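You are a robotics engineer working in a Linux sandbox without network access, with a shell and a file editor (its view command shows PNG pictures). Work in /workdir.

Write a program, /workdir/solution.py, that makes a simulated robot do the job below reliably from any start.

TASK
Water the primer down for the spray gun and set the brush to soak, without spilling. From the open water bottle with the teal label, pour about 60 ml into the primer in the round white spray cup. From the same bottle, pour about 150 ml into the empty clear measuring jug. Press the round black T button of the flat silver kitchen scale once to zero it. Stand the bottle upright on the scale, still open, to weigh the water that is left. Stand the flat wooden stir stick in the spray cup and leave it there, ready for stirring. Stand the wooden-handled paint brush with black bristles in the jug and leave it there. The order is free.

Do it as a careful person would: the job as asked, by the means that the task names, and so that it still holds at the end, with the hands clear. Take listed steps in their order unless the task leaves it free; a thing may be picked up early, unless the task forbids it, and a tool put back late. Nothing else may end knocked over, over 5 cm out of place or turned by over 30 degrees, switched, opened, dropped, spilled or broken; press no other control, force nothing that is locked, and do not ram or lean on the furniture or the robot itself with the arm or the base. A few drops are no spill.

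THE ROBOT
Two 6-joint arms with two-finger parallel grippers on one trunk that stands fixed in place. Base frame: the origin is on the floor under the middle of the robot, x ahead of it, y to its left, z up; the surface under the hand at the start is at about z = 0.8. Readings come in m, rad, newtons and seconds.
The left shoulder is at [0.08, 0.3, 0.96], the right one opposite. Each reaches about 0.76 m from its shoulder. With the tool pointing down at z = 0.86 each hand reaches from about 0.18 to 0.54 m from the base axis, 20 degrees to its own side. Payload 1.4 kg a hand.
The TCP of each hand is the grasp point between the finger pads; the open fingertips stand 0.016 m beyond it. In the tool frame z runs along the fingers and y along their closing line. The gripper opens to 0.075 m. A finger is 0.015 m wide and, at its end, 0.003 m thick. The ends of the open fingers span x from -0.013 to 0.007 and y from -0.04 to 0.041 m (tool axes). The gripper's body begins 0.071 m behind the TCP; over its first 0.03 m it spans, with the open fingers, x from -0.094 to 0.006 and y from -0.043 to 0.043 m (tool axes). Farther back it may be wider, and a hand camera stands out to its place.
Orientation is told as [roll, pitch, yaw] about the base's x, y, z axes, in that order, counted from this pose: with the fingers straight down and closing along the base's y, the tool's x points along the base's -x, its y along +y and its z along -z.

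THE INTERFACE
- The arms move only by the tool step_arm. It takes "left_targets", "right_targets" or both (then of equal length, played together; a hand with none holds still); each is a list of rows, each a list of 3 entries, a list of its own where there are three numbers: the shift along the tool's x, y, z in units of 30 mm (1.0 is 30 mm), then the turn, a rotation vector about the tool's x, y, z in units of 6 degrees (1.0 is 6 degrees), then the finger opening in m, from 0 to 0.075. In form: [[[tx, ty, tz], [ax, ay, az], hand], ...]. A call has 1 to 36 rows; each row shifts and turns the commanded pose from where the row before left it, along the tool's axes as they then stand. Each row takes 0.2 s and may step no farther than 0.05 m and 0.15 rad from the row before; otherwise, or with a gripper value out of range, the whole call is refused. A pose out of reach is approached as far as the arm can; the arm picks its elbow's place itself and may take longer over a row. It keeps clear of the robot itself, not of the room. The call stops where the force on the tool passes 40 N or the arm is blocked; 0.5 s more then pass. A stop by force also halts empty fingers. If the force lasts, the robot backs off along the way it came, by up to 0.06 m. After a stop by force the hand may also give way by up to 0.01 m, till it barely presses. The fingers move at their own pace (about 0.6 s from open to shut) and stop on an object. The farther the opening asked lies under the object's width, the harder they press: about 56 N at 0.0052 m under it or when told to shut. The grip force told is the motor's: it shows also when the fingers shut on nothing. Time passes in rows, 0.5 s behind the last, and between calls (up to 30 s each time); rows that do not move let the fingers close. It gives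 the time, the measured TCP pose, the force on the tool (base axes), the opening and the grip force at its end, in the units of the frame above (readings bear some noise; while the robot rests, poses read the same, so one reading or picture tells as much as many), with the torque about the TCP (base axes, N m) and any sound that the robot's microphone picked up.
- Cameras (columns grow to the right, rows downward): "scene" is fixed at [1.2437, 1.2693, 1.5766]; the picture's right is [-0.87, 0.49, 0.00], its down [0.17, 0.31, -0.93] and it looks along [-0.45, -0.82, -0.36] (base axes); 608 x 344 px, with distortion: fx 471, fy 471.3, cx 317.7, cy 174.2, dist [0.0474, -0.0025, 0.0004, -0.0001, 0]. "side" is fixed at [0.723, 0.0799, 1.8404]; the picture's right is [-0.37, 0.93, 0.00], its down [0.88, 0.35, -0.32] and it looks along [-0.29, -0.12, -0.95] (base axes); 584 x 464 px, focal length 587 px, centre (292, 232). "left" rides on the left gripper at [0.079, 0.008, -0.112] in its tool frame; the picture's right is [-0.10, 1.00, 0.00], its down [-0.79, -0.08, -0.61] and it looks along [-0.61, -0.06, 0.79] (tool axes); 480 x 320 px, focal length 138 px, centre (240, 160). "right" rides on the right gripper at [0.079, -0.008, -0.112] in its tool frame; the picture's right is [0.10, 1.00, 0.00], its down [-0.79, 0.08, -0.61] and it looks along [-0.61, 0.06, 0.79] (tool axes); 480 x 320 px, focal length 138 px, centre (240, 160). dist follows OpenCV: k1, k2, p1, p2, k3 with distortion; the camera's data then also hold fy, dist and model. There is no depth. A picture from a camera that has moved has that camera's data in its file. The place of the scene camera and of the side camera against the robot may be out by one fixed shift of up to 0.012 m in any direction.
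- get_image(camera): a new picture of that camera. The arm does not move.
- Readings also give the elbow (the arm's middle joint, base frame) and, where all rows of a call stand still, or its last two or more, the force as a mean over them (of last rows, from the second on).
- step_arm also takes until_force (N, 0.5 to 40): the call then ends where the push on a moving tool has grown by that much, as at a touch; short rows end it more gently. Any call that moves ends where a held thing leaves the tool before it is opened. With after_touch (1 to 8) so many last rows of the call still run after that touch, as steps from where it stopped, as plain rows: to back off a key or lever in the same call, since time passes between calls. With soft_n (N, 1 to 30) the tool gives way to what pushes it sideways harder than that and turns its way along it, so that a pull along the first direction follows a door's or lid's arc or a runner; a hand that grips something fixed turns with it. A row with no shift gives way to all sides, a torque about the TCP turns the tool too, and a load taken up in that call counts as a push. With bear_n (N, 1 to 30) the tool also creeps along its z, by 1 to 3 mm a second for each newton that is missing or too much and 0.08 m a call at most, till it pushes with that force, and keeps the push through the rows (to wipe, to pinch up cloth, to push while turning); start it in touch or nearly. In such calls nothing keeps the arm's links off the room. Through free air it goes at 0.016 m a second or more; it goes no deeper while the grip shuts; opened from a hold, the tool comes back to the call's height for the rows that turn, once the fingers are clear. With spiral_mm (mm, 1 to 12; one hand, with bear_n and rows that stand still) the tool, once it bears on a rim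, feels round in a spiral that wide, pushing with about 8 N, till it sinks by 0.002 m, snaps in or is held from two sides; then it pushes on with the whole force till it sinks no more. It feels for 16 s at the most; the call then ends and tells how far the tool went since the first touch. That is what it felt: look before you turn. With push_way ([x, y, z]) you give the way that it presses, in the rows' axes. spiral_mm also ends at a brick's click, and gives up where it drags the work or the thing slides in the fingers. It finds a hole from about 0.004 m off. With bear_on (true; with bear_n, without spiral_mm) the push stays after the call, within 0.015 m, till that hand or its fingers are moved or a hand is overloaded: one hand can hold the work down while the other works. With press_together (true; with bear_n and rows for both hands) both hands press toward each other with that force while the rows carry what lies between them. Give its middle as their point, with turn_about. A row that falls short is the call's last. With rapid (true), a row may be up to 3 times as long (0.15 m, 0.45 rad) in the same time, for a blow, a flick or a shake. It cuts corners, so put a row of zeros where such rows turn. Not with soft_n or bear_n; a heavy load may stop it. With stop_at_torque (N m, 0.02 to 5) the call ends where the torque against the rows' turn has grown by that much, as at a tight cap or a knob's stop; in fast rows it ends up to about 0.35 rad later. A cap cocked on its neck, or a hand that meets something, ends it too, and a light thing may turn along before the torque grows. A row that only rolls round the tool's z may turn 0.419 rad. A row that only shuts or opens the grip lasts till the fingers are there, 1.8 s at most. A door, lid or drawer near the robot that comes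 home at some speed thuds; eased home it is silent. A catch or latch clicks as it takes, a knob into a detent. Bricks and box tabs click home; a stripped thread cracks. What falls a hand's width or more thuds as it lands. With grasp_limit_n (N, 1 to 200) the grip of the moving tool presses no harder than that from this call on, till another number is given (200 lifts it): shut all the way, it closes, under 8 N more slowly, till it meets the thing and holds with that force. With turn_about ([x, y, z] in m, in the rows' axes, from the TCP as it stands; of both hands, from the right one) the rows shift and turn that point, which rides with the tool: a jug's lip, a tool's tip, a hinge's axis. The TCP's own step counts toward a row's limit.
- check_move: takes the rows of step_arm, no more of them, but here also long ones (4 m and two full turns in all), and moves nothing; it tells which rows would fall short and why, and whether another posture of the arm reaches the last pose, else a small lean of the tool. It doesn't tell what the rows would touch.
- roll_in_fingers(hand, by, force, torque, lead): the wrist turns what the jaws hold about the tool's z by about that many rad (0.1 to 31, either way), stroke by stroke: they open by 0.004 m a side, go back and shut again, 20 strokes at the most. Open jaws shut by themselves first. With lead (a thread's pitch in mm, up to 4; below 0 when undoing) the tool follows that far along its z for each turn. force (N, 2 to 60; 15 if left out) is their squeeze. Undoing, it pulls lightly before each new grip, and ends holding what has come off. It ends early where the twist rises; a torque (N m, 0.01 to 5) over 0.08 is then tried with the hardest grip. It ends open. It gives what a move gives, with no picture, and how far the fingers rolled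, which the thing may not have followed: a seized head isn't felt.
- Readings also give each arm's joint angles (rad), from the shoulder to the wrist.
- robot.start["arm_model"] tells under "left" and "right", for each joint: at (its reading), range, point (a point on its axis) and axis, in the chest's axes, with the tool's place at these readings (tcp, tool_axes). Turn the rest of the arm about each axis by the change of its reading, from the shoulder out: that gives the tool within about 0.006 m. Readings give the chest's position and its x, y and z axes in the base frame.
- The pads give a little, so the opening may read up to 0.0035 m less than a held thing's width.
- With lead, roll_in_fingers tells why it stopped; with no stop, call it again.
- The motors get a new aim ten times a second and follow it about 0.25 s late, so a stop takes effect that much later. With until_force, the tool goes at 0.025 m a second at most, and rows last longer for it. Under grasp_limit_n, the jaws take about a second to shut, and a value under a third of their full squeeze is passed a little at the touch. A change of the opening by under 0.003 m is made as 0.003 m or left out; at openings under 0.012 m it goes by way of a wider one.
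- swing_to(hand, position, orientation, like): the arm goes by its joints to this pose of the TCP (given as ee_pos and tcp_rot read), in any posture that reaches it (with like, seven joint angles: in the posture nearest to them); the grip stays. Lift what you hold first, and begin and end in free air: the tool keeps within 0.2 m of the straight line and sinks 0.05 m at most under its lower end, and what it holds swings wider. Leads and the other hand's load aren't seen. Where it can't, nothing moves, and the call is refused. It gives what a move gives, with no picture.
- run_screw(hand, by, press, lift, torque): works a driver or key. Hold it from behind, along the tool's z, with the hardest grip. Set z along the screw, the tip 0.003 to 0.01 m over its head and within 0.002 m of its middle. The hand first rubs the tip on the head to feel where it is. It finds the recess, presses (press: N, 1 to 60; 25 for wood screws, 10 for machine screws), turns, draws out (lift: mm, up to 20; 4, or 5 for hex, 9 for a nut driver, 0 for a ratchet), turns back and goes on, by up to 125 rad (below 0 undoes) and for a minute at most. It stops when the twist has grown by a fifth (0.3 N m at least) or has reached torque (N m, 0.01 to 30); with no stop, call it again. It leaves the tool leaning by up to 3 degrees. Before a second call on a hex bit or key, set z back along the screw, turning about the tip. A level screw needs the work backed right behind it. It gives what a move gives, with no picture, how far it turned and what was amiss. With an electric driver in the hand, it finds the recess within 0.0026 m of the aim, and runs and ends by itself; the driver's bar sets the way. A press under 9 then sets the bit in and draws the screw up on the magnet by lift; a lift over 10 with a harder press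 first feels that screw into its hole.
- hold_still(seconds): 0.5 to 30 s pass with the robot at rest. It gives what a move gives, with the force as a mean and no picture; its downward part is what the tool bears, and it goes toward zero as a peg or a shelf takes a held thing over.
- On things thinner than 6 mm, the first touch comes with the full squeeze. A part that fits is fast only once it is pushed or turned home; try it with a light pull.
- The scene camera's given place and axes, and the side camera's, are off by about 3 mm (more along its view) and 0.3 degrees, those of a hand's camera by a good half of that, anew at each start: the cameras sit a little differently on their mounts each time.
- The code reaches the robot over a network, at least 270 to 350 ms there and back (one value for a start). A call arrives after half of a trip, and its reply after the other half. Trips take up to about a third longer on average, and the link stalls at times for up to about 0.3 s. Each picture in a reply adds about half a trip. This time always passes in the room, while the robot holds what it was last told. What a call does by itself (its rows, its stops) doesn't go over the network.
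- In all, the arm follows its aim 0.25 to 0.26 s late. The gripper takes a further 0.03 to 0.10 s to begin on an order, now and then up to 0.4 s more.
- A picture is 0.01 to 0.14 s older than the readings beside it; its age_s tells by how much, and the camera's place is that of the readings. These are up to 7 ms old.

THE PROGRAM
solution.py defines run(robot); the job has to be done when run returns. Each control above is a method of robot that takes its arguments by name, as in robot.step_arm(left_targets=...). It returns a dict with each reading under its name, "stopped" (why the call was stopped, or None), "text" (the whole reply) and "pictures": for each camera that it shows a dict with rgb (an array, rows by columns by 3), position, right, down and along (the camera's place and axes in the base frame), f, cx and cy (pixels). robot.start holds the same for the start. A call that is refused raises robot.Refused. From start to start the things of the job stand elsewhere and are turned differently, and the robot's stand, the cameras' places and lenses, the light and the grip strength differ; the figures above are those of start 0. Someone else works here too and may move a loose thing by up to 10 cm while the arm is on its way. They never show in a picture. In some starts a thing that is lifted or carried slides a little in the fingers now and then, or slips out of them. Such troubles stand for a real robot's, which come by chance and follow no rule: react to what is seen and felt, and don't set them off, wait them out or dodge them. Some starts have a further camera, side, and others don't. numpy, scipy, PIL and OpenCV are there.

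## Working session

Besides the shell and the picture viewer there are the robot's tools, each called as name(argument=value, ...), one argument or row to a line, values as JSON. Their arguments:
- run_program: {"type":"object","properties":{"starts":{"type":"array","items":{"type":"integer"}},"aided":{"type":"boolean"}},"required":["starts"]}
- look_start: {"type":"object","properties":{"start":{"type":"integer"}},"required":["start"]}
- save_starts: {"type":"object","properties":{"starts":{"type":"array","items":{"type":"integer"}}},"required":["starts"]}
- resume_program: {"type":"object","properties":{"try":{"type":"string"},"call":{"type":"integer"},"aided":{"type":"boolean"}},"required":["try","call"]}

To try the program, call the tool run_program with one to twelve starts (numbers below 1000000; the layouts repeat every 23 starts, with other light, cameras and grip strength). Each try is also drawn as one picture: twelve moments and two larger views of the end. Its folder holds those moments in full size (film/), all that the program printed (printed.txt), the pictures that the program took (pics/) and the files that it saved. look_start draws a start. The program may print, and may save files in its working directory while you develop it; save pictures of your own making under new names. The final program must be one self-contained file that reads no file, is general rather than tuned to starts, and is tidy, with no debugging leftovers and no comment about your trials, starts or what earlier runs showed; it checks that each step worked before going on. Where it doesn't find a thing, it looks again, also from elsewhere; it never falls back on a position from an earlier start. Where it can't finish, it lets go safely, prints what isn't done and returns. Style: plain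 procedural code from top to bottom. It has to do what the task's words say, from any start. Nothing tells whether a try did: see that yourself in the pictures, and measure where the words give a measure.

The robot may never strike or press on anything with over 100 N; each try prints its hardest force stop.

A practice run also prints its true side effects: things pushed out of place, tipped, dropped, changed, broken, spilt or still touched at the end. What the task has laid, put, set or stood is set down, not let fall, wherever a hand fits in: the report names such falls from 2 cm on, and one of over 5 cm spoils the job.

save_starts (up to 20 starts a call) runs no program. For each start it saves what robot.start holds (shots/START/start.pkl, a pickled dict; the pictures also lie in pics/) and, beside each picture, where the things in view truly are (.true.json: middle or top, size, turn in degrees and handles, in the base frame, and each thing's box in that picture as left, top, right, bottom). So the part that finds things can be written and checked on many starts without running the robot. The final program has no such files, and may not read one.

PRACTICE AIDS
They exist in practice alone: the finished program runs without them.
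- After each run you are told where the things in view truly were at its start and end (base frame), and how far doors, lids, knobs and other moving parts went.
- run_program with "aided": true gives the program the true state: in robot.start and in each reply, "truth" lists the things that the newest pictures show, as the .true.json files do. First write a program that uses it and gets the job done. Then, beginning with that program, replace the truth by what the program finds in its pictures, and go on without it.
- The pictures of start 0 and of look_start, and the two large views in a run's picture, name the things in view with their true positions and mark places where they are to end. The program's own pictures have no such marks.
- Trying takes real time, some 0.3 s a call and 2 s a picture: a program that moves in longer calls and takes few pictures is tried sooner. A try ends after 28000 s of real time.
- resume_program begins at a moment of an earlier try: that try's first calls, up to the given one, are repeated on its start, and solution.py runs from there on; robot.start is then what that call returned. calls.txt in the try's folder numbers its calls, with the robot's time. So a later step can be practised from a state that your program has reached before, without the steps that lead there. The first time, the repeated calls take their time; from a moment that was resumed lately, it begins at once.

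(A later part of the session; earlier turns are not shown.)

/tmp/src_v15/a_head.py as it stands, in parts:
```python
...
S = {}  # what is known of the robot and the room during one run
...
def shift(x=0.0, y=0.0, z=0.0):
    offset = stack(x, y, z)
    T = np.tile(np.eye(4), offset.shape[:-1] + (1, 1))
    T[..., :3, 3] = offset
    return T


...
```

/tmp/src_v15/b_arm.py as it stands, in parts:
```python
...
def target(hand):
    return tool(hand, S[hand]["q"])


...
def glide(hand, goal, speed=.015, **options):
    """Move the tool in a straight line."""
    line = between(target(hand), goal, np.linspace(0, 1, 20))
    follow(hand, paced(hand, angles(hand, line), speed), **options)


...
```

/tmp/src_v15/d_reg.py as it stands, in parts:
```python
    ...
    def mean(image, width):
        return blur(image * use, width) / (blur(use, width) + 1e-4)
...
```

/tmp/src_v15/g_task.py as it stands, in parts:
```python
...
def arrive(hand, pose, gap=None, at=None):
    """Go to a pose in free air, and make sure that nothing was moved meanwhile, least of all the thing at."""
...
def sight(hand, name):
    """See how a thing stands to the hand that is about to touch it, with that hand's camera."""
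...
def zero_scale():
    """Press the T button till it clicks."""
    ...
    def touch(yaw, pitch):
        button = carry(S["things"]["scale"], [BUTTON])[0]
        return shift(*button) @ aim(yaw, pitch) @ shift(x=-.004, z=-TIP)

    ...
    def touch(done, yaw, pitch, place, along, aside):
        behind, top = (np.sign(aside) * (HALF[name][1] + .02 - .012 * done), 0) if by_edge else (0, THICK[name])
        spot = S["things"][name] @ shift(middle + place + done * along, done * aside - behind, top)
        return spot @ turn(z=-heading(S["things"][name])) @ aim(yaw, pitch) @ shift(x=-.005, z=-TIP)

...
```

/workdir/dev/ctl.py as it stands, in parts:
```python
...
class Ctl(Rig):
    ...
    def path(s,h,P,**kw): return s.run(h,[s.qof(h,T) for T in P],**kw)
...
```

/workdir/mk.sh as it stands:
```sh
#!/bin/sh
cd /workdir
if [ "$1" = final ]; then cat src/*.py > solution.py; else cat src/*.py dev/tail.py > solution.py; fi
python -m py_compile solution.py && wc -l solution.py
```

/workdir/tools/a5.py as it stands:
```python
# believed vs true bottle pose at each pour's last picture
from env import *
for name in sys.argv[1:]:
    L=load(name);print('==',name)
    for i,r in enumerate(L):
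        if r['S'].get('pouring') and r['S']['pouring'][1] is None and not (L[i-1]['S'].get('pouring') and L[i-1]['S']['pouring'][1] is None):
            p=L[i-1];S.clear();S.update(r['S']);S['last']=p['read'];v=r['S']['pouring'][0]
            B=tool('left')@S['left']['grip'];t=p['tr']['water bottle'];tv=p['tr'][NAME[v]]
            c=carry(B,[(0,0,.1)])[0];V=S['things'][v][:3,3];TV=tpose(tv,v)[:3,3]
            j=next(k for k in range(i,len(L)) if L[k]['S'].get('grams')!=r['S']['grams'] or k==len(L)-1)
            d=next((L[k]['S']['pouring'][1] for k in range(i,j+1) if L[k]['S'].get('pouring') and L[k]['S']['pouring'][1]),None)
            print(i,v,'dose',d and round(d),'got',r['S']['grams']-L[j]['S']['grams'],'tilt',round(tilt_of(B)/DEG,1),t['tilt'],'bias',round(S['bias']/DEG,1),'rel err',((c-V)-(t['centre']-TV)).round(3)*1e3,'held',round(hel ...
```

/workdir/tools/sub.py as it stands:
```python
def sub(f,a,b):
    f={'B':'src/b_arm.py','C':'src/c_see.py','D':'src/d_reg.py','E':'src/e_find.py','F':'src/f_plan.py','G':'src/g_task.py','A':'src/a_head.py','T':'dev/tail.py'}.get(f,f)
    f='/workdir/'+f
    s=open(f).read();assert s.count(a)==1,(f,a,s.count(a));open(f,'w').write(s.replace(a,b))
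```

```bash
cd /workdir && python - <<'E'
import glob,re
for f in sorted(glob.glob('runs/0[3-6]*/out.txt')):
    t=open(f).read()
    n=len(re.findall(r"heard: click",t))
    m=re.search(r'> zero_scale(.*?)\n> ',t,re.S)
    if not m: continue
    s=m.group(1)
    ls=[l for l in s.split('\n') if re.match(r'\s+l #',l) or 'click' in l or 'TROUBLE' in l]
    idx=[i for i,l in enumerate(ls) if 'click' in l]
    if n!=1 or not idx or idx[0]>4:
        print(f,n,idx)
        if int(f[5:8])>=45 or n>1:
            print('\n'.join(x[:150] for x in ls[2:]))
E
```

```text
runs/041_start4607/out.txt 1 []
runs/041_start4618/out.txt 1 []
runs/041_start4628/out.txt 1 []
runs/045_start4618/out.txt 1 []
    l #33 n=39 at [ 0.344 -0.018  1.205] err [-1  0 -1] [ 0.8  0.2 -0.1] op 0.0749 0.0 F [-0.4, 8.3, -5.9]
     l #36 n=40 at [0.29 0.45 1.05] err [0 0 1] [ 0.2 -0.4 -0.1] op 0.0749 0.1 F [1.2, 0.0, 0.0]
   l #45 n=14 at [0.466 0.269 0.906] err [4 0 0] [-0.3 -0.8  0.3] op 0.0 37.7 F [-6.6, 1.4, 0.0]
 TROUBLE the jug has been moved
runs/045_start4626/out.txt 1 [8]
    l #33 n=40 at [ 0.353 -0.026  1.185] err [ 0 -1 -3] [ 0.7  0.3 -0.1] op 0.0749 0.1 F [0.1, 4.8, -3.1]
     l #36 n=40 at [0.29 0.45 1.05] err [2 0 2] [ 0.7 -0.6  0.1] op 0.0749 0.1 F [1.4, 0.3, 1.1]
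   l #45 n=15 at [0.422 0.172 0.906] err [ 2 -3  0] [-0.1 -0.6  0.1] op 0.0 35.9 F [-0.3, 1.5, 0.8]
   l #48 n=8 at [0.423 0.174 0.861] err [ 2  0 -2] [ 0.   0.  -0.2] op 0.0 36.2 F [0.2, -1.2, 1.4]
   l #50 n=4 at [0.423 0.173 0.844] err [ 0  0 -2] [ 0.2  0.1 -0.2] op 0.0 36.4 F [-0.7, 0.3, 2.3]
   l #51 n=8 at [0.423 0.173 0.829] err [0 0 2] [ 0.2  0.  -0.3] op 0.0 35.8 F [1.5, -0.5, 4.2]
 ! 52 ['heard: click']
   l #52 n=4 at [0.423 0.173 0.824] err [0 1 6] [ 0.1  0.  -0.4] op 0.0 36.3 F [-2.3, -0.2, 5.2]
   l #53 n=10 at [0.423 0.173 0.896] err [-1  1  1] [ 0.3  0.6 -0.3] op 0.0 36.0 F [-3.6, 0.2, -3.0]
runs/045_start4645/out.txt 1 [7]
    l #33 n=39 at [ 0.343 -0.012  1.176] err [ 0 -1 -2] [ 0.5  0.3 -0.1] op 0.075 0.0 F [0.4, 2.7, -0.6]
     l #36 n=39 at [0.29 0.45 1.05] err [1 1 2] [ 0.2 -0.3 -0. ] op 0.075 0.0 F [2.4, 1.5, 1.9]
   l #45 n=20 at [0.508 0.139 0.906] err [-3  0  0] [0.  0.4 0. ] op 0.0 39.5 F [-2.3, 1.9, -1.0]
   l #48 n=8 at [0.507 0.135 0.861] err [-1  0 -4] [0.3 0.1 0.1] op 0.0 39.8 F [-10.4, 3.4, 0.0]
   l #50 n=4 at [0.506 0.135 0.844] err [-1  0 -1] [ 0.1 -0.2  0. ] op 0.0 39.2 F [1.3, -0.5, 1.4]
 ! 51 ['heard: click']
   l #51 n=8 at [0.506 0.135 0.829] err [-1  0  8] [ 0.1 -0.3  0. ] op 0.0 39.4 F [3.4, -0.4, 5.7]
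   l #52 n=9 at [0.506 0.135 0.896] err [-1  1  0] [0.2 0.2 0. ] op 0.0 39.6 F [-0.6, 1.1, -2.1]
runs/047_start4618/out.txt 1 [7]
    l #37 n=39 at [ 0.321 -0.01   1.179] err [-1 -1 -2] [ 0.5  0.5 -0.1] op 0.0749 0.1 F [0.9, 2.7, -1.9]
     l #40 n=39 at [0.29 0.45 1.05] err [ 0 -1  2] [ 0.2 -0.7 -0.1] op 0.0749 0.0 F [2.1, 0.2, 2.5]
   l #49 n=13 at [0.446 0.29  0.906] err [ 2 -1  1] [-0.1 -0.7 -0. ] op 0.0 38.1 F [-4.8, 0.3, 0.0]
   l #52 n=7 at [0.447 0.293 0.861] err [-1 -2 -4] [-0.3  0.2 -0.1] op 0.0 37.8 F [2.4, 0.2, 1.4]
   l #54 n=4 at [0.447 0.289 0.844] err [-1 -1 -1] [-0.2  0.2 -0. ] op 0.0 38.0 F [-0.7, 0.5, 1.8]
 ! 55 ['heard: click']
   l #55 n=8 at [0.447 0.289 0.829] err [-1 -2  9] [-0.2 -0.2 -0. ] op 0.0 38.3 F [-0.6, 0.0, 7.6]
   l #56 n=9 at [0.447 0.289 0.896] err [-1 -1 -1] [-0.1  0.4 -0.1] op 0.0 38.0 F [3.8, -0.6, -2.3]
runs/047_start4645/out.txt 0 []
    l #37 n=39 at [ 0.327 -0.013  1.177] err [-1  0 -1] [0.7 0.2 0. ] op 0.075 0.0 F [1.0, 2.9, -2.5]
     l #40 n=39 at [0.29 0.45 1.05] err [ 1 -1  1] [ 0.4 -0.8 -0.2] op 0.075 0.0 F [1.1, 0.7, 0.9]
 TROUBLE the cup is nowhere to be seen
runs/048_start4800/out.txt 1 []
    l #37 n=39 at [ 0.333 -0.016  1.172] err [-1  0 -2] [ 0.5  0.5 -0.1] op 0.0751 0.0 F [0.1, 7.9, -6.4]
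     l #40 n=39 at [0.29 0.45 1.05] err [ 0 -1 -1] [ 0.2 -0.2 -0.1] op 0.0751 0.1 F [3.0, 0.2, 2.5]
 TROUBLE the jug is nowhere to be seen
runs/048_start4803/out.txt 1 [7]
    l #37 n=40 at [ 0.337 -0.03   1.179] err [-1  1 -2] [ 0.7  0.5 -0. ] op 0.075 0.1 F [0.7, 5.8, -2.9]
     l #40 n=40 at [0.29 0.45 1.05] err [0 1 2] [ 0.6 -0.3 -0.1] op 0.075 0.1 F [2.0, 0.1, 2.5]
   l #49 n=16 at [0.459 0.185 0.906] err [ 2 -1 -1] [-0.2 -0.6  0.2] op 0.0 35.8 F [-8.3, 3.2, -1.2]
   l #52 n=7 at [0.457 0.177 0.861] err [ 0  1 -1] [-0.2  0.2 -0.1] op 0.0 35.0 F [-0.1, 0.9, 1.7]
   l #54 n=4 at [0.457 0.174 0.844] err [ 1  0 -1] [-0.1  0.1 -0.2] op 0.0 35.3 F [0.6, 0.1, 1.5]
 ! 55 ['heard: click']
   l #55 n=8 at [0.457 0.174 0.829] err [ 0 -1  8] [-0.   0.  -0.2] op 0.0 35.7 F [-1.4, 0.2, 7.3]
   l #56 n=9 at [0.457 0.174 0.896] err [-2 -1 -1] [ 0.2  0.5 -0.2] op 0.0 34.9 F [0.6, 0.6, -2.4]
runs/048_start4806/out.txt 1 [6, 12]
    l #37 n=39 at [ 0.344 -0.016  1.18 ] err [ 0  0 -2] [0.4 0.4 0. ] op 0.0749 0.1 F [0.5, -1.3, -1.2]
     l #40 n=39 at [0.29 0.45 1.05] err [0 0 0] [ 0.4 -0.3 -0.2] op 0.0749 0.1 F [2.1, 1.5, 2.0]
   l #49 n=20 at [0.507 0.133 0.906] err [0 1 0] [0.2 0.4 0.1] op 0.0 38.9 F [-7.7, 3.3, -2.0]
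   l #52 n=8 at [0.513 0.138 0.861] err [ 1  0 -2] [ 0.1 -0.  -0.4] op 0.0 39.1 F [-1.6, 0.4, 1.1]
 ! 54 ['heard: click']
   l #54 n=4 at [0.514 0.138 0.844] err [ 0 -1 -1] [-0.   0.  -0.3] op 0.0 39.2 F [5.0, -1.7, 2.7]
   l #55 n=8 at [0.514 0.138 0.829] err [ 0 -1 11] [-0.1 -0.3 -0.3] op 0.0 39.1 F [3.6, -1.6, 6.8]
   l #56 n=4 at [0.514 0.138 0.824] err [ 0 -1 16] [-0.1 -0.4 -0.3] op 0.0 39.6 F [3.6, -0.2, 9.8]
   l #57 n=5 at [0.514 0.138 0.818] err [ 0 -1 22] [-0.2 -0.6 -0.4] op 0.0 39.4 F [4.3, -0.9, 10.8]
   l #58 n=10 at [0.514 0.138 0.896] err [-1  0 -1] [ 0.1  0.2 -0. ] op 0.0 39.1 F [-2.4, 1.7, -2.3]
 TROUBLE the button did not click
runs/048_start4811/out.txt 1 [7]
    l #37 n=40 at [ 0.345 -0.029  1.19 ] err [ 0 -1 -3] [0.4 0.4 0. ] op 0.0751 0.1 F [0.0, 5.3, -4.0]
     l #40 n=40 at [0.29 0.45 1.05] err [1 0 1] [ 0.2 -0.7  0.1] op 0.0751 0.1 F [2.2, 0.1, 2.0]
   l #49 n=15 at [0.421 0.184 0.906] err [ 3 -1  0] [-0.  -0.4  0.1] op 0.0 34.8 F [-8.1, 3.0, -1.7]
   l #52 n=7 at [0.418 0.181 0.861] err [ 0  0 -2] [0.1 0.2 0.3] op 0.0 35.3 F [-0.9, 0.8, 0.7]
   l #54 n=4 at [0.417 0.18  0.844] err [-1  0 -2] [ 0.1 -0.1  0.1] op 0.0 34.6 F [2.0, 0.0, 1.8]
 ! 55 ['heard: click']
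   l #55 n=8 at [0.417 0.18  0.829] err [-1  0  7] [ 0.1 -0.3  0.1] op 0.0 34.7 F [-0.6, -0.3, 7.7]
   l #56 n=9 at [0.417 0.18  0.896] err [-1  0  1] [-0.1  0.4 -0.1] op 0.0 34.8 F [2.0, -0.6, -2.5]
runs/048_start4815/out.txt 1 [5]
   l #36 n=19 at [0.354 0.088 0.906] err [ 3 -1 -1] [-0.2 -0.4  0.3] op 0.0 36.8 F [-3.6, 3.9, -0.2]
   l #39 n=7 at [0.354 0.085 0.861] err [-1 -1 -1] [0.1 0.2 0.2] op 0.0 36.5 F [-0.5, 1.5, 2.2]
   l #41 n=4 at [0.353 0.084 0.844] err [-1 -1 -2] [-0.2 -0.1  0.3] op 0.0 36.6 F [-1.0, 0.6, 1.4]
 ! 42 ['heard: click']
   l #42 n=8 at [0.353 0.084 0.829] err [-1 -1  6] [-0.4 -0.1  0.2] op 0.0 36.5 F [0.9, -0.4, 6.2]
   l #43 n=9 at [0.353 0.084 0.896] err [-1  0  0] [0.  0.3 0.2] op 0.0 36.5 F [-0.2, 1.3, -1.9]
runs/050_start4806/out.txt 1 []
    l #37 n=39 at [ 0.356 -0.022  1.186] err [ 0 -1 -1] [ 0.5  0.4 -0.1] op 0.0749 0.1 F [0.4, 5.0, -3.4]
     l #40 n=39 at [0.29 0.45 1.05] err [1 0 1] [ 0.4 -0.3 -0.2] op 0.0749 0.1 F [2.2, 0.7, 2.2]
 TROUBLE the jug is nowhere to be seen
runs/050_start4815/out.txt 1 [5]
   l #36 n=19 at [0.356 0.088 0.906] err [ 2 -1  0] [-0.3 -0.3  0.2] op 0.0 36.9 F [-3.2, 2.9, 0.1]
   l #39 n=7 at [0.353 0.09  0.861] err [ 0 -1 -2] [-0.1  0.   0. ] op 0.0 36.7 F [0.3, 1.6, 2.2]
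   l #41 n=5 at [0.354 0.085 0.844] err [-1  0 -1] [-0.3 -0.1  0.2] op 0.0 37.2 F [-0.2, 1.8, 1.7]
 ! 42 ['heard: click']
   l #42 n=8 at [0.354 0.085 0.829] err [-1  0  5] [-0.3 -0.1  0.2] op 0.0 36.5 F [0.0, 0.8, 6.6]
   l #43 n=9 at [0.354 0.085 0.896] err [-1  1  0] [0.4 0.4 0.1] op 0.0 36.4 F [0.1, 0.8, -2.5]
runs/050_start5227/out.txt 0 []
    l #37 n=40 at [ 0.33  -0.032  1.181] err [-1 -1 -3] [0.5 0.3 0.1] op 0.0749 0.2 F [1.3, 4.2, -2.4]
     l #40 n=40 at [0.29 0.45 1.05] err [0 0 2] [ 0.4 -0.6 -0.1] op 0.0749 0.1 F [0.9, -0.1, 1.3]
 TROUBLE the jug is nowhere to be seen
runs/051_start5319/out.txt 1 []

runs/054_start5500/out.txt 1 [5]
   l #32 n=4 at [0.406 0.178 0.844] err [ 0  0 -2] [-0.2 -0.1 -0.2] op 0.0 34.0 F [0.0, 1.1, 2.0]
   l #33 n=8 at [0.406 0.178 0.829] err [ 0  0 -2] [-0.2 -0.1 -0.1] op 0.0 34.6 F [0.3, -0.3, 1.3]
   l #34 n=4 at [0.406 0.178 0.824] err [-1  0  1] [-0.2  0.  -0.1] op 0.0 34.7 F [-0.4, 1.5, 4.3]
 ! 35 ['heard: click']
   l #35 n=5 at [0.406 0.178 0.818] err [-1  0  6] [-0.2 -0.1 -0.1] op 0.0 34.7 F [-0.8, 0.8, 6.9]
   l #36 n=10 at [0.406 0.178 0.896] err [-1 -1  0] [ 0.   0.5 -0.2] op 0.0 35.0 F [1.1, 0.0, -2.5]
runs/054_start5503/out.txt 1 [7]
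    l #37 n=40 at [ 0.346 -0.026  1.185] err [ 0 -1 -2] [ 0.6  0.3 -0.2] op 0.075 0.1 F [-0.4, 0.3, 0.5]
     l #40 n=40 at [0.29 0.45 1.05] err [0 1 0] [ 0.4 -0.5  0.1] op 0.075 0.0 F [3.0, 0.3, 4.4]
   l #49 n=16 at [0.519 0.239 0.906] err [-1  2 -1] [0.3 0.5 0.2] op 0.0 32.6 F [-11.6, 1.9, -2.3]
   l #52 n=7 at [0.52  0.243 0.861] err [ 0  0 -3] [-0.1  0.1  0.2] op 0.0 33.3 F [2.0, 0.2, 1.8]
   l #54 n=4 at [0.519 0.24  0.844] err [-1  0 -2] [-0.1  0.1  0.2] op 0.0 33.0 F [4.9, 0.1, 1.6]
 ! 55 ['heard: click']
   l #55 n=8 at [0.519 0.24  0.829] err [0 0 4] [-0.1  0.   0.2] op 0.0 33.1 F [0.5, 0.4, 4.9]
   l #56 n=9 at [0.519 0.24  0.896] err [-2  0  1] [0.3 0.3 0.2] op 0.0 32.5 F [1.7, -0.7, -1.2]
runs/054_start5511/out.txt 1 [5]
   l #36 n=17 at [0.465 0.183 0.906] err [ 3 -1  0] [-0.1 -0.8  0. ] op 0.0 38.9 F [-5.8, 1.9, -1.5]
   l #39 n=7 at [0.465 0.183 0.861] err [ 0  0 -2] [-0.1 -0.1  0.1] op 0.0 39.0 F [-0.8, -0.5, 1.8]
   l #41 n=4 at [0.465 0.183 0.844] err [ 0  0 -2] [-0.1  0.2 -0.2] op 0.0 39.3 F [-0.4, -0.3, 0.7]
 ! 42 ['heard: click']
   l #42 n=8 at [0.465 0.183 0.829] err [0 1 5] [-0.1  0.  -0.1] op 0.0 39.7 F [0.7, -0.8, 6.4]
   l #43 n=9 at [0.465 0.183 0.896] err [ 0  1 -1] [-0.   0.6 -0.1] op 0.0 39.6 F [-1.0, -0.2, -1.8]
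```

```bash
cd /workdir && python - <<'E'
import sys; sys.path.insert(0,'tools')
from sub import sub
sub('G','''    arrive(hand, shift(z=.07) @ touch(*way), 0)
    for height in (.025, .008):
        sight(hand, "scale")
        glide(hand, shift(z=height) @ touch(*way))
    for depth in (.007, .012, .018):
        glide(hand, shift(z=-depth) @ touch(*way), .004)
        S["clicked"] = "click" in S["last"]["text"]
        if S["clicked"]:
            break
''','''    arrive(hand, shift(z=.07) @ touch(*way), 0)
    sight(hand, "scale")
    glide(hand, shift(z=.025) @ touch(*way))
    sight(hand, "scale")
    for height in (.008, -.007, -.012, -.018):
        glide(hand, shift(z=height) @ touch(*way), .004)
        S["clicked"] = "click" in S["last"]["text"]
        if S["clicked"]:
            glide(hand, shift(z=-.004) @ target(hand), .004)
            break
''')
sub('G','"""Press the T button till it clicks."""','"""Press the T button till it clicks, and on till it is home."""')
E
python - <<'E'
import glob,re,numpy as np
J=[];C=[]
for f in sorted(glob.glob('/workdir/runs/0[4-6]*/printed.txt')):
    if int(f.split('/')[3][:3])<49: continue
    m=re.search(r'got (\d+) ml and the cup (\d+)',open(f).read())
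    if m and int(m[2])>20: J.append(int(m[1]));C.append(int(m[2]))
print(len(J));print(sorted(J));print(sorted(C))
E
for r in runs/05[1-7]_* runs/062_*; do [ -f $r/log.pkl ] && echo ${r#runs/}; done > /tmp/names.txt; wc -l /tmp/names.txt
```

```text
102
[142, 142, 142, 143, 143, 143, 143, 143, 143, 143, 143, 143, 143, 144, 144, 144, 144, 144, 144, 144, 144, 145, 145, 145, 145, 145, 145, 145, 146, 146, 146, 146, 146, 146, 146, 146, 146, 146, 147, 147, 147, 147, 147, 147, 147, 147, 147, 147, 147, 147, 147, 147, 147, 148, 148, 148, 148, 148, 148, 148, 148, 148, 148, 148, 149, 149, 149, 149, 149, 149, 149, 149, 149, 149, 149, 149, 150, 150, 150, 150, 150, 151, 151, 151, 151, 151, 151, 151, 151, 151, 152, 152, 152, 152, 153, 154, 154, 154, 155, 157, 158, 170]
[55, 55, 55, 55, 55, 55, 55, 55, 55, 55, 55, 55, 56, 56, 56, 56, 56, 56, 56, 57, 57, 57, 57, 57, 57, 57, 57, 58, 58, 58, 58, 58, 58, 58, 58, 58, 58, 58, 58, 58, 58, 59, 59, 59, 59, 59, 59, 59, 59, 59, 59, 59, 60, 60, 60, 60, 60, 61, 61, 61, 61, 61, 61, 62, 62, 62, 62, 62, 62, 62, 62, 62, 63, 63, 63, 63, 63, 63, 63, 63, 63, 63, 63, 64, 64, 64, 64, 64, 65, 65, 65, 65, 65, 66, 66, 66, 67, 67, 68, 68, 69, 134]
64 /tmp/names.txt
```

```bash
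cd /workdir && grep -l -E "got 170|cup 134" runs/0[4-6]*/printed.txt; for f in $(grep -l -E "got 170|cup 134" runs/0[4-6]*/printed.txt); do d=$(dirname $f); grep -E "WEIGH|display|TROUBLE" $d/out.txt; done; python tools/a5.py $(cat /tmp/names.txt) 2>/dev/null > /tmp/a5.txt; python - <<'E'
import re,numpy as np
rows=[];k={}
for l in open('/tmp/a5.txt'):
    if l.startswith('=='): k={'jug':0,'cup':0}; continue
    m=re.match(r'\d+ (\w+) dose (\d+) got (-?\d+)',l)
    if m:
        k[m[1]]+=1; rows.append((m[1],k[m[1]],int(m[2]),int(m[3])))
for v in('jug','cup'):
  for n in range(1,6):
    e=np.array([(r[2],r[3]-r[2]) for r in rows if r[0]==v and r[1]==n])
    if len(e): print(v,n,len(e),'dose',e[:,0].mean().round(1),'err mean',e[:,1].mean().round(1),'sd',e[:,1].std().round(1),'max',np.sort(e[:,1])[-4:])
E
```

```text
runs/051_start5227/printed.txt
runs/054_start5500/printed.txt
 display 346
WEIGH 346 {'jug': 0, 'cup': 0} bias 0.0
 TROUBLE the scale is not seen where it was
 display 237
WEIGH 237 {'jug': 109, 'cup': 0} bias -0.62
 TROUBLE the jug is not seen where it was
 display 210
WEIGH 210 {'jug': 136, 'cup': 0} bias -0.49
 display 176
WEIGH 176 {'jug': 170, 'cup': 0} bias -1.61
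 TROUBLE the cup is not seen where it was
 display 148
WEIGH 148 {'jug': 170, 'cup': 28} bias -0.87
 display 119
WEIGH 119 {'jug': 170, 'cup': 57} bias -1.18
 TROUBLE the scale is not seen where it was
 display 346
WEIGH 346 {'jug': 0, 'cup': 0} bias 0.0
 display 278
WEIGH 278 {'jug': 68, 'cup': 0} bias 1.5
 TROUBLE the jug is not seen where it was
 display 215
WEIGH 215 {'jug': 131, 'cup': 0} bias 1.08
 TROUBLE the arm cannot reach there
 display 191
WEIGH 191 {'jug': 155, 'cup': 0} bias 0.65
 display 57
WEIGH 57 {'jug': 155, 'cup': 134} bias -6.56
jug 1 63 dose 97.0 err mean 10.8 sd 14.0 max [30 35 36 40]
jug 2 63 dose 31.3 err mean -2.4 sd 6.5 max [10 10 11 12]
jug 3 54 dose 14.4 err mean -0.1 sd 5.5 max [ 9 10 12 21]
jug 4 5 dose 11.2 err mean -1.0 sd 4.0 max [-4  0  2  4]
cup 1 63 dose 41.0 err mean -1.6 sd 14.4 max [13 15 19 93]
cup 2 60 dose 18.2 err mean 1.4 sd 4.4 max [ 8  9 14 14]
cup 3 16 dose 9.6 err mean 2.5 sd 3.3 max [5 5 6 9]
cup 4 1 dose 6.0 err mean 9.0 sd 0.0 max [9]
```

```bash
cd /workdir && cp solution.py /tmp/final_v15.py && ./mk.sh
```

```text
1820 solution.py
```

run_program(
  starts=[5712,5713,5714,5715,5716,5717,5718,5719,5720,5721,5722,5723],
  aided=true,
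)

```text
start 5712: the program ran to its end; ended at 782 s after 297 calls; force stops 0; side effects: none; picture: runs/064_start5712/film.png
truly, at the start (base frame, m): kitchen scale tare button middle [0.354, 0.075, 0.819], slid to -0.0 (shut 0.0, open 0.002); water bottle middle [0.688, 0.101, 0.9], turned 180.0 degrees; spray cup middle [0.466, -0.057, 0.859], turned -90.0 degrees; measuring jug middle [0.483, -0.216, 0.872], turned 5.0 degrees; kitchen scale pan top [0.458, 0.13, 0.818], turned -90.0 degrees; stir stick middle [0.277, -0.093, 0.802], turned -96.0 degrees; paint brush middle [0.319, -0.365, 0.808], turned -180.0 degrees; water bottle cap middle [0.31, 0.17, 0.805], turned -90.0 degrees; kitchen scale middle [0.44, 0.13, 0.809], turned -90.0 degrees
truly, at the end (base frame, m): kitchen scale tare button middle [0.354, 0.075, 0.819], slid to -0.0 (shut 0.0, open 0.002); water bottle middle [0.466, 0.132, 0.917], turned -116.0 degrees; spray cup middle [0.466, -0.057, 0.859], turned -89.0 degrees; measuring jug middle [0.483, -0.215, 0.872], turned 5.0 degrees; kitchen scale pan top [0.458, 0.13, 0.818], turned -90.0 degrees; stir stick middle [0.511, -0.058, 0.937], turned 178.0 degrees; paint brush middle [0.467, -0.194, 0.901], turned -101.0 degrees; water bottle cap middle [0.31, 0.17, 0.805], turned -90.0 degrees; kitchen scale middle [0.44, 0.13, 0.809], turned -90.0 degrees
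truly, parts that move: kitchen scale tare button slides from 0 (shut) to 2 (open) mm: -0 at the start, -0 to 2 on the way, -0 at the end
By the scale, the jug got 148 ml and the cup 65 ml.

start 5713: the program ran to its end; ended at 967 s after 359 calls; force stops 0; side effects: none; picture: runs/064_start5713/film.png
truly, at the start (base frame, m): kitchen scale tare button middle [0.404, 0.225, 0.819], slid to -0.0 (shut 0.0, open 0.002); water bottle middle [0.753, 0.195, 0.9], turned -165.0 degrees; spray cup middle [0.551, 0.07, 0.86], turned -41.0 degrees; measuring jug middle [0.52, -0.125, 0.872], turned -90.0 degrees; kitchen scale pan top [0.508, 0.28, 0.818], turned -90.0 degrees; stir stick middle [0.37, 0.08, 0.802], turned -90.0 degrees; paint brush middle [0.369, -0.215, 0.808], turned -180.0 degrees; water bottle cap middle [0.36, 0.32, 0.805], turned -90.0 degrees; kitchen scale middle [0.49, 0.28, 0.809], turned -90.0 degrees
truly, at the end (base frame, m): kitchen scale tare button middle [0.404, 0.225, 0.819], slid to -0.0 (shut 0.0, open 0.002); water bottle middle [0.513, 0.279, 0.918], turned 166.0 degrees; spray cup middle [0.551, 0.07, 0.86], turned -41.0 degrees; measuring jug middle [0.52, -0.124, 0.872], turned -90.0 degrees; kitchen scale pan top [0.508, 0.28, 0.818], turned -90.0 degrees; stir stick middle [0.596, 0.082, 0.939], turned -165.0 degrees; paint brush middle [0.531, -0.093, 0.899], turned -122.0 degrees; water bottle cap middle [0.36, 0.32, 0.805], turned -90.0 degrees; kitchen scale middle [0.49, 0.28, 0.809], turned -90.0 degrees
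truly, parts that move: kitchen scale tare button slides from 0 (shut) to 2 (open) mm: -0 at the start, -0 to 2 on the way, -0 at the end
Mishap: the arm was stopped: stopped in row 9 (left hand): the held thing left the tool; the commanded pose is now the measured one
By the scale, the jug got 145 ml and the cup 59 ml.

start 5714: the program ran to its end; ended at 712 s after 266 calls; force stops 0; side effects: none; picture: runs/064_start5714/film.png
truly, at the start (base frame, m): kitchen scale tare button middle [0.354, 0.175, 0.819], slid to -0.0 (shut 0.0, open 0.002); water bottle middle [0.659, 0.017, 0.9], turned 136.0 degrees; spray cup middle [0.416, 0.049, 0.859], turned -166.0 degrees; measuring jug middle [0.47, -0.175, 0.872], turned -90.0 degrees; kitchen scale pan top [0.458, 0.23, 0.818], turned -90.0 degrees; stir stick middle [0.272, 0.062, 0.802], turned 96.0 degrees; paint brush middle [0.319, -0.265, 0.808], turned -180.0 degrees; kitchen scale middle [0.44, 0.23, 0.809], turned -90.0 degrees; water bottle cap middle [0.31, 0.27, 0.805], turned -90.0 degrees; paint can key middle [0.834, 0.271, 0.803], turned -51.0 degrees
truly, at the end (base frame, m): kitchen scale tare button middle [0.354, 0.175, 0.819], slid to -0.0 (shut 0.0, open 0.002); water bottle middle [0.463, 0.23, 0.917], turned 112.0 degrees; spray cup middle [0.416, 0.049, 0.859], turned -166.0 degrees; measuring jug middle [0.47, -0.175, 0.872], turned -90.0 degrees; kitchen scale pan top [0.458, 0.23, 0.818], turned -90.0 degrees; stir stick middle [0.461, 0.055, 0.937], turned -173.0 degrees; paint brush middle [0.468, -0.131, 0.901], turned -108.0 degrees; water bottle cap middle [0.31, 0.27, 0.805], turned -90.0 degrees; kitchen scale middle [0.44, 0.23, 0.809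], turned -90.0 degrees
truly, parts that move: kitchen scale tare button slides from 0 (shut) to 2 (open) mm: -0 at the start, -0 to 2 on the way, -0 at the end
By the scale, the jug got 146 ml and the cup 61 ml.

start 5715: the program ran to its end; ended at 713 s after 270 calls; force stops 0; side effects: none; picture: runs/064_start5715/film.png
truly, at the start (base frame, m): kitchen scale tare button middle [0.454, 0.225, 0.819], slid to -0.0 (shut 0.0, open 0.002); water bottle middle [0.727, 0.216, 0.9], turned -3.0 degrees; spray cup middle [0.557, 0.075, 0.859], turned 57.0 degrees; measuring jug middle [0.565, -0.114, 0.873], turned 179.0 degrees; kitchen scale pan top [0.558, 0.28, 0.818], turned -90.0 degrees; stir stick middle [0.386, 0.119, 0.802], turned -85.0 degrees; paint brush middle [0.419, -0.215, 0.808], turned -180.0 degrees; water bottle cap middle [0.41, 0.32, 0.805], turned -90.0 degrees; kitchen scale middle [0.54, 0.28, 0.809], turned -90.0 degrees
truly, at the end (base frame, m): kitchen scale tare button middle [0.454, 0.225, 0.819], slid to -0.0 (shut 0.0, open 0.002); water bottle middle [0.565, 0.281, 0.918], turned -69.0 degrees; spray cup middle [0.557, 0.075, 0.859], turned 57.0 degrees; measuring jug middle [0.566, -0.114, 0.873], turned 179.0 degrees; kitchen scale pan top [0.558, 0.28, 0.818], turned -90.0 degrees; stir stick middle [0.6, 0.079, 0.935], turned -176.0 degrees; paint brush middle [0.595, -0.1, 0.9], turned -135.0 degrees; water bottle cap middle [0.41, 0.32, 0.805], turned -90.0 degrees; kitchen scale middle [0.54, 0.28, 0.809], turned -90.0 degrees
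truly, parts that move: kitchen scale tare button slides from 0 (shut) to 2 (open) mm: -0 at the start, -0 to 2 on the way, -0 at the end
By the scale, the jug got 146 ml and the cup 55 ml.

start 5716: the program ran to its end; ended at 733 s after 272 calls; force stops 0; side effects: none; picture: runs/064_start5716/film.png
truly, at the start (base frame, m): kitchen scale tare button middle [0.404, 0.225, 0.819], slid to -0.0 (shut 0.0, open 0.002); water bottle middle [0.768, 0.149, 0.9], turned 100.0 degrees; spray cup middle [0.498, 0.09, 0.859], turned 22.0 degrees; measuring jug middle [0.574, -0.109, 0.873], turned 180.0 degrees; kitchen scale pan top [0.508, 0.28, 0.818], turned -90.0 degrees; stir stick middle [0.37, 0.08, 0.802], turned -90.0 degrees; paint brush middle [0.369, -0.215, 0.808], turned -180.0 degrees; water bottle cap middle [0.36, 0.32, 0.805], turned -90.0 degrees; kitchen scale middle [0.49, 0.28, 0.809], turned -90.0 degrees
truly, at the end (base frame, m): kitchen scale tare button middle [0.404, 0.225, 0.819], slid to -0.0 (shut 0.0, open 0.002); water bottle middle [0.513, 0.286, 0.918], turned -111.0 degrees; spray cup middle [0.498, 0.09, 0.859], turned 22.0 degrees; measuring jug middle [0.577, -0.106, 0.873], turned 179.0 degrees; kitchen scale pan top [0.508, 0.28, 0.818], turned -90.0 degrees; stir stick middle [0.543, 0.094, 0.936], turned -174.0 degrees; paint brush middle [0.616, -0.105, 0.9], turned -162.0 degrees; water bottle cap middle [0.36, 0.32, 0.805], turned -90.0 degrees; kitchen scale middle [0.49, 0.28, 0.809], turned -90.0 degrees
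truly, parts that move: kitchen scale tare button slides from 0 (shut) to 2 (open) mm: -0 at the start, -0 to 2 on the way, -0 at the end
By the scale, the jug got 147 ml and the cup 65 ml.

start 5717: the program ran to its end; ended at 821 s after 316 calls; force stops 0; side effects: none; picture: runs/064_start5717/film.png
truly, at the start (base frame, m): kitchen scale tare button middle [0.454, 0.175, 0.819], slid to -0.0 (shut 0.0, open 0.002); water bottle middle [0.822, 0.172, 0.9], turned -114.0 degrees; spray cup middle [0.506, 0.047, 0.859], turned -87.0 degrees; measuring jug middle [0.599, -0.135, 0.873], turned -158.0 degrees; kitchen scale pan top [0.558, 0.23, 0.818], turned -90.0 degrees; stir stick middle [0.371, 0.025, 0.802], turned -86.0 degrees; paint brush middle [0.419, -0.265, 0.808], turned -180.0 degrees; water bottle cap middle [0.41, 0.27, 0.805], turned -90.0 degrees; kitchen scale middle [0.54, 0.23, 0.809], turned -90.0 degrees
truly, at the end (base frame, m): kitchen scale tare button middle [0.454, 0.175, 0.819], slid to -0.0 (shut 0.0, open 0.002); water bottle middle [0.568, 0.239, 0.918], turned -175.0 degrees; spray cup middle [0.506, 0.047, 0.859], turned -87.0 degrees; measuring jug middle [0.603, -0.134, 0.873], turned -158.0 degrees; kitchen scale pan top [0.558, 0.23, 0.818], turned -90.0 degrees; stir stick middle [0.534, 0.084, 0.937], turned -126.0 degrees; paint brush middle [0.638, -0.121, 0.899], turned -156.0 degrees; water bottle cap middle [0.41, 0.27, 0.805], turned -90.0 degrees; kitchen scale middle [0.54, 0.23, 0.809], turned -90.0 degrees
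truly, parts that move: kitchen scale tare button slides from 0 (shut) to 2 (open) mm: -0 at the start, -0 to 2 on the way, -0 at the end
Mishap: the fingers have slid up to the bottle's shoulder
By the scale, the jug got 147 ml and the cup 59 ml.

start 5718: the program ran to its end; ended at 903 s after 332 calls; force stops 0; side effects: none; picture: runs/064_start5718/film.png
truly, at the start (base frame, m): kitchen scale tare button middle [0.454, 0.175, 0.819], slid to -0.0 (shut 0.0, open 0.002); water bottle middle [0.718, 0.087, 0.9], turned -149.0 degrees; spray cup middle [0.522, 0.024, 0.859], turned -9.0 degrees; measuring jug middle [0.57, -0.175, 0.872], turned -90.0 degrees; kitchen scale pan top [0.558, 0.23, 0.818], turned -90.0 degrees; stir stick middle [0.42, 0.03, 0.802], turned -90.0 degrees; paint brush middle [0.419, -0.265, 0.808], turned -180.0 degrees; water bottle cap middle [0.41, 0.27, 0.805], turned -90.0 degrees; kitchen scale middle [0.54, 0.23, 0.809], turned -90.0 degrees
truly, at the end (base frame, m): kitchen scale tare button middle [0.454, 0.175, 0.819], slid to -0.0 (shut 0.0, open 0.002); water bottle middle [0.561, 0.228, 0.917], turned -92.0 degrees; spray cup middle [0.522, 0.024, 0.859], turned -9.0 degrees; measuring jug middle [0.57, -0.174, 0.872], turned -90.0 degrees; kitchen scale pan top [0.558, 0.23, 0.818], turned -90.0 degrees; stir stick middle [0.547, -0.012, 0.936], turned 124.0 degrees; paint brush middle [0.584, -0.12, 0.911], turned -127.0 degrees; water bottle cap middle [0.41, 0.27, 0.805], turned -90.0 degrees; kitchen scale middle [0.54, 0.23, 0.809], turned -90.0 degrees
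truly, parts that move: kitchen scale tare button slides from 0 (shut) to 2 (open) mm: -0 at the start, -0 to 2 on the way, -0 at the end
Mishap: the arm was stopped: stopped in row 9 (left hand): the held thing left the tool; the commanded pose is now the measured one
Mishap: the fingers have slid up to the bottle's shoulder
By the scale, the jug got 142 ml and the cup 60 ml.

start 5719: the program ran to its end; ended at 901 s after 324 calls; force stops 0; side effects: none; picture: runs/064_start5719/film.png
truly, at the start (base frame, m): kitchen scale tare button middle [0.404, 0.225, 0.819], slid to -0.0 (shut 0.0, open 0.002); water bottle middle [0.739, 0.205, 0.9], turned -9.0 degrees; spray cup middle [0.571, 0.085, 0.86], turned 14.0 degrees; measuring jug middle [0.548, -0.082, 0.873], turned -10.0 degrees; kitchen scale pan top [0.508, 0.28, 0.818], turned -90.0 degrees; stir stick middle [0.37, 0.08, 0.802], turned -90.0 degrees; paint brush middle [0.369, -0.215, 0.808], turned -180.0 degrees; water bottle cap middle [0.36, 0.32, 0.805], turned -90.0 degrees; kitchen scale middle [0.49, 0.28, 0.809], turned -90.0 degrees
truly, at the end (base frame, m): kitchen scale tare button middle [0.404, 0.225, 0.819], slid to -0.0 (shut 0.0, open 0.002); water bottle middle [0.516, 0.288, 0.918], turned 12.0 degrees; spray cup middle [0.571, 0.085, 0.86], turned 14.0 degrees; measuring jug middle [0.55, -0.082, 0.873], turned -10.0 degrees; stir stick middle [0.614, 0.083, 0.937], turned 179.0 degrees; paint brush middle [0.546, -0.062, 0.9], turned -121.0 degrees; water bottle cap middle [0.36, 0.32, 0.805], turned -90.0 degrees; kitchen scale middle [0.49, 0.28, 0.809], turned -90.0 degrees
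truly, parts that move: kitchen scale tare button slides from 0 (shut) to 2 (open) mm: -0 at the start, -0 to 2 on the way, -0 at the end
Mishap: the arm cannot reach there
By the scale, the jug got 147 ml and the cup 59 ml.

start 5720: the program ran to its end; ended at 755 s after 270 calls; force stops 0; side effects: none; picture: runs/064_start5720/film.png
truly, at the start (base frame, m): kitchen scale tare button middle [0.404, 0.225, 0.819], slid to -0.0 (shut 0.0, open 0.002); water bottle middle [0.788, 0.203, 0.9], turned -49.0 degrees; spray cup middle [0.562, 0.072, 0.86], turned 12.0 degrees; measuring jug middle [0.562, -0.193, 0.873], turned 90.0 degrees; kitchen scale pan top [0.508, 0.28, 0.818], turned -90.0 degrees; stir stick middle [0.37, 0.08, 0.802], turned -90.0 degrees; paint brush middle [0.369, -0.215, 0.808], turned -180.0 degrees; water bottle cap middle [0.36, 0.32, 0.805], turned -90.0 degrees; kitchen scale middle [0.49, 0.28, 0.809], turned -90.0 degrees
truly, at the end (base frame, m): kitchen scale tare button middle [0.404, 0.225, 0.819], slid to -0.0 (shut 0.0, open 0.002); water bottle middle [0.514, 0.284, 0.918], turned -20.0 degrees; spray cup middle [0.562, 0.072, 0.86], turned 12.0 degrees; measuring jug middle [0.564, -0.193, 0.873], turned 89.0 degrees; kitchen scale pan top [0.508, 0.28, 0.818], turned -90.0 degrees; stir stick middle [0.604, 0.087, 0.937], turned -160.0 degrees; paint brush middle [0.581, -0.198, 0.9], turned -153.0 degrees; water bottle cap middle [0.36, 0.32, 0.805], turned -90.0 degrees; kitchen scale middle [0.49, 0.28, 0.809], turned -90.0 degrees
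truly, parts that move: kitchen scale tare button slides from 0 (shut) to 2 (open) mm: -0 at the start, -0 to 2 on the way, -0 at the end; primer can bail turns from 127 (shut) to 0 (open) degrees: 127 at the start, 127 to 127 on the way, 127 at the end
By the scale, the jug got 145 ml and the cup 59 ml.

start 5721: the program ran to its end; ended at 744 s after 270 calls; force stops 0; side effects: none; picture: runs/064_start5721/film.png
truly, at the start (base frame, m): kitchen scale tare button middle [0.354, 0.125, 0.819], slid to -0.0 (shut 0.0, open 0.002); water bottle middle [0.675, 0.001, 0.9], turned -174.0 degrees; spray cup middle [0.482, -0.015, 0.86], turned 91.0 degrees; measuring jug middle [0.497, -0.186, 0.873], turned -13.0 degrees; kitchen scale pan top [0.458, 0.18, 0.818], turned -90.0 degrees; stir stick middle [0.32, -0.02, 0.802], turned -90.0 degrees; paint brush middle [0.319, -0.315, 0.808], turned -180.0 degrees; water bottle cap middle [0.31, 0.22, 0.805], turned -90.0 degrees; kitchen scale middle [0.44, 0.18, 0.809], turned -90.0 degrees
truly, at the end (base frame, m): kitchen scale tare button middle [0.354, 0.125, 0.819], slid to -0.0 (shut 0.0, open 0.002); water bottle middle [0.463, 0.184, 0.918], turned -50.0 degrees; spray cup middle [0.483, -0.015, 0.86], turned 91.0 degrees; measuring jug middle [0.498, -0.186, 0.873], turned -12.0 degrees; kitchen scale pan top [0.458, 0.18, 0.818], turned -90.0 degrees; stir stick middle [0.527, -0.022, 0.937], turned 171.0 degrees; paint brush middle [0.499, -0.155, 0.907], turned -108.0 degrees; water bottle cap middle [0.31, 0.22, 0.805], turned -90.0 degrees; kitchen scale middle [0.44, 0.18, 0.809], turned -90.0 degrees
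truly, parts that move: kitchen scale tare button slides from 0 (shut) to 2 (open) mm: -0 at the start, -0 to 2 on the way, -0 at the end
By the scale, the jug got 146 ml and the cup 59 ml.

start 5722: the program ran to its end; ended at 847 s after 320 calls; force stops 0; side effects: none; picture: runs/064_start5722/film.png
truly, at the start (base frame, m): kitchen scale tare button middle [0.454, 0.275, 0.819], slid to -0.0 (shut 0.0, open 0.002); water bottle middle [0.776, 0.256, 0.9], turned 130.0 degrees; spray cup middle [0.493, 0.141, 0.859], turned 26.0 degrees; measuring jug middle [0.608, -0.044, 0.873], turned 176.0 degrees; kitchen scale pan top [0.558, 0.33, 0.818], turned -90.0 degrees; stir stick middle [0.373, 0.171, 0.802], turned -95.0 degrees; paint brush middle [0.419, -0.165, 0.808], turned -180.0 degrees; water bottle cap middle [0.41, 0.37, 0.805], turned -90.0 degrees; kitchen scale middle [0.54, 0.33, 0.809], turned -90.0 degrees
truly, at the end (base frame, m): kitchen scale tare button middle [0.454, 0.275, 0.819], slid to -0.0 (shut 0.0, open 0.002); water bottle middle [0.558, 0.33, 0.918], turned 72.0 degrees; spray cup middle [0.493, 0.141, 0.859], turned 26.0 degrees; measuring jug middle [0.608, -0.044, 0.873], turned 176.0 degrees; kitchen scale pan top [0.558, 0.33, 0.818], turned -90.0 degrees; stir stick middle [0.531, 0.166, 0.937], turned -146.0 degrees; paint brush middle [0.651, -0.027, 0.908], turned -151.0 degrees; water bottle cap middle [0.41, 0.37, 0.805], turned -90.0 degrees; kitchen scale middle [0.54, 0.33, 0.809], turned -90.0 degrees
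truly, parts that move: kitchen scale tare button slides from 0 (shut) to 2 (open) mm: -0 at the start, -0 to 2 on the way, -0 at the end
Mishap: the arm was stopped: stopped in row 7 (left hand): the held thing left the tool; the commanded pose is now the measured one
Mishap: the arm was stopped: stopped in row 8 (left hand): the held thing left the tool; the commanded pose is now the measured one
Mishap: the arm was stopped: stopped in row 9 (left hand): the held thing left the tool; the commanded pose is now the measured one
By the scale, the jug got 145 ml and the cup 69 ml.

start 5723: the program ran to its end; ended at 790 s after 295 calls; force stops 0; side effects: none; picture: runs/064_start5723/film.png
truly, at the start (base frame, m): kitchen scale tare button middle [0.454, 0.175, 0.819], slid to -0.0 (shut 0.0, open 0.002); water bottle middle [0.743, 0.012, 0.9], turned 46.0 degrees; spray cup middle [0.567, 0.011, 0.859], turned 76.0 degrees; measuring jug middle [0.57, -0.175, 0.872], turned -90.0 degrees; kitchen scale pan top [0.558, 0.23, 0.818], turned -90.0 degrees; stir stick middle [0.394, -0.02, 0.802], turned 80.0 degrees; paint brush middle [0.419, -0.265, 0.808], turned -180.0 degrees; water bottle cap middle [0.41, 0.27, 0.805], turned -90.0 degrees; kitchen scale middle [0.54, 0.23, 0.809], turned -90.0 degrees
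truly, at the end (base frame, m): kitchen scale tare button middle [0.454, 0.175, 0.819], slid to -0.0 (shut 0.0, open 0.002); water bottle middle [0.561, 0.233, 0.918], turned 89.0 degrees; spray cup middle [0.567, 0.011, 0.859], turned 76.0 degrees; measuring jug middle [0.57, -0.175, 0.872], turned -90.0 degrees; stir stick middle [0.594, -0.023, 0.935], turned 130.0 degrees; paint brush middle [0.593, -0.125, 0.912], turned -125.0 degrees; water bottle cap middle [0.41, 0.27, 0.805], turned -90.0 degrees; kitchen scale middle [0.54, 0.23, 0.809], turned -90.0 degrees
truly, parts that move: kitchen scale tare button slides from 0 (shut) to 2 (open) mm: -0 at the start, -0 to 2 on the way, -0 at the end
By the scale, the jug got 143 ml and the cup 56 ml.
```

```bash
cd /workdir && python tools/a5.py $(cd runs; ls -d 064_*) 2>/dev/null | grep -E "==|cup" | cut -c1-120; grep -n -B6 -A12 "cannot reach" runs/064_start5719/out.txt | grep -v "fit bottle" | cut -c1-200 | head -40
```

```text
== 064_start5712
144 cup dose 41 got 34 tilt 71.7 72 bias -0.9 rel err [-3. -3. -2.] held 0.09 vessel err [ 9. -7.  0.]
172 cup dose 20 got 13 tilt 73.9 73 bias -0.5 rel err [-3. -0. -2.] held 0.088 vessel err [ 8. -7.  0.]
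201 cup dose 12 got 18 tilt 74.8 74 bias -0.1 rel err [-3. -4. -4.] held 0.095 vessel err [ 9. -7.  0.]
== 064_start5713
207 cup dose 41 got 30 tilt 71.5 71 bias -0.7 rel err [-1. -1. -3.] held 0.086 vessel err [-5.  5.  0.]
235 cup dose 23 got 21 tilt 73.6 73 bias -0.1 rel err [-2. -0. -3.] held 0.083 vessel err [-5.  4.  0.]
263 cup dose 9 got 8 tilt 74.5 74 bias -0.0 rel err [ 0. -0. -2.] held 0.087 vessel err [-4.  5.  0.]
== 064_start5714
143 cup dose 41 got 43 tilt 72.0 72 bias -0.1 rel err [-3.  1. -2.] held 0.084 vessel err [ 8. -6.  0.]
171 cup dose 15 got 18 tilt 74.2 74 bias -0.2 rel err [-3.  1. -2.] held 0.084 vessel err [ 8. -6.  0.]
== 064_start5715
148 cup dose 41 got 35 tilt 72.4 72 bias -0.1 rel err [-1. -2. -1.] held 0.086 vessel err [-2. -4.  0.]
175 cup dose 20 got 20 tilt 74.3 74 bias 0.2 rel err [-5. -1. -0.] held 0.087 vessel err [-3. -5.  0.]
== 064_start5716
147 cup dose 41 got 9 tilt 69.5 69 bias -0.5 rel err [-2. -2. -2.] held 0.091 vessel err [ 2. -4.  0.]
176 cup dose 36 got 56 tilt 74.2 74 bias 1.3 rel err [-3. -1. -4.] held 0.086 vessel err [ 2. -4.  0.]
== 064_start5717
191 cup dose 41 got 41 tilt 71.5 72 bias -0.4 rel err [-2. -3. -5.] held 0.088 vessel err [8. 0. 0.]
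220 cup dose 16 got 18 tilt 74.3 75 bias -0.4 rel err [-7. -2. -5.] held 0.084 vessel err [ 8. -2.  0.]
== 064_start5718
206 cup dose 41 got 38 tilt 72.4 72 bias 0.7 rel err [-2. -5. -4.] held 0.097 vessel err [-2. -6.  0.]
235 cup dose 18 got 22 tilt 74.7 74 bias 0.8 rel err [-3. -1. -2.] held 0.085 vessel err [-2. -7.  0.]
== 064_start5719
202 cup dose 41 got 39 tilt 71.5 72 bias -0.7 rel err [-2.  0.  2.] held 0.085 vessel err [-4. -7.  0.]
229 cup dose 17 got 20 tilt 74.2 74 bias -0.6 rel err [ 1.  2. -7.] held 0.087 vessel err [-3. -7.  0.]
== 064_start5720
147 cup dose 41 got 42 tilt 72.0 72 bias -0.4 rel err [-1.  0. -3.] held 0.087 vessel err [3. 4. 0.]
175 cup dose 15 got 17 tilt 73.9 74 bias -0.5 rel err [-2. -0. -3.] held 0.086 vessel err [3. 4. 0.]
== 064_start5721
145 cup dose 41 got 38 tilt 71.8 71 bias -0.4 rel err [-2.  0. -2.] held 0.085 vessel err [ 7. -6.  0.]
173 cup dose 18 got 21 tilt 74.2 74 bias -0.2 rel err [-1. -1. -0.] held 0.086 vessel err [ 7. -5.  0.]
== 064_start5722
198 cup dose 41 got 38 tilt 71.9 72 bias 0.1 rel err [-3. -1. -1.] held 0.086 vessel err [1. 3. 0.]
225 cup dose 18 got 31 tilt 75.0 76 bias 0.3 rel err [-3.  0. -1.] held 0.083 vessel err [1. 3. 0.]
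== 064_start5723
147 cup dose 41 got 41 tilt 71.6 71 bias -0.2 rel err [-4.  0. -4.] held 0.093 vessel err [-0. -7.  0.]
199 cup dose 16 got 15 tilt 74.1 73 bias -0.2 rel err [-2.  1. -6.] held 0.088 vessel err [ 0. -7.  0.]
236-   l #113 n=10 at [0.497 0.023 0.996] err [-1  0 -2] [-0.1 -0.  -0.3] op 0.0576 9.8 F [-3.2, 5.5, -2.3]
237: TROUBLE the arm cannot reach there
238-> recover #114 t=307.6 real=1031
239- plan [0. 0.] cost 2778.50
240- > park left #114 t=307.6 real=1031
241-  plan bent cost 5.13
242-    l #115 n=50 at [0.45 0.45 1.1 ] err [-3  1 -1] [ 0.3 -0.5  0.2] op 0.0562 7.6 F [3.4, 0.6, 0.2]
243- plan [0. 0.] cost 0.00
244- > park right #117 t=321.7 real=1068
245- survey sca 0.58/126>0.58[-1 -8] cup 0.58/125>0.58[-4 -6] jug 0.52/163>0.53 sti 0.91/147[-1 -6] bru 0.59/110>0.59[-2 -5] 
246-> stand_bottle scale #119 t=321.7 real=1081
247- plan [0.715] cost 0.00
248- plan bent cost 0.03
249-   l #119 n=19 at [0.504 0.268 0.96 ] err [-1  0 -3] [ 0.1  0.5 -0.1] op 0.0562 7.7 F [-1.1, 1.3, -1.0]
```

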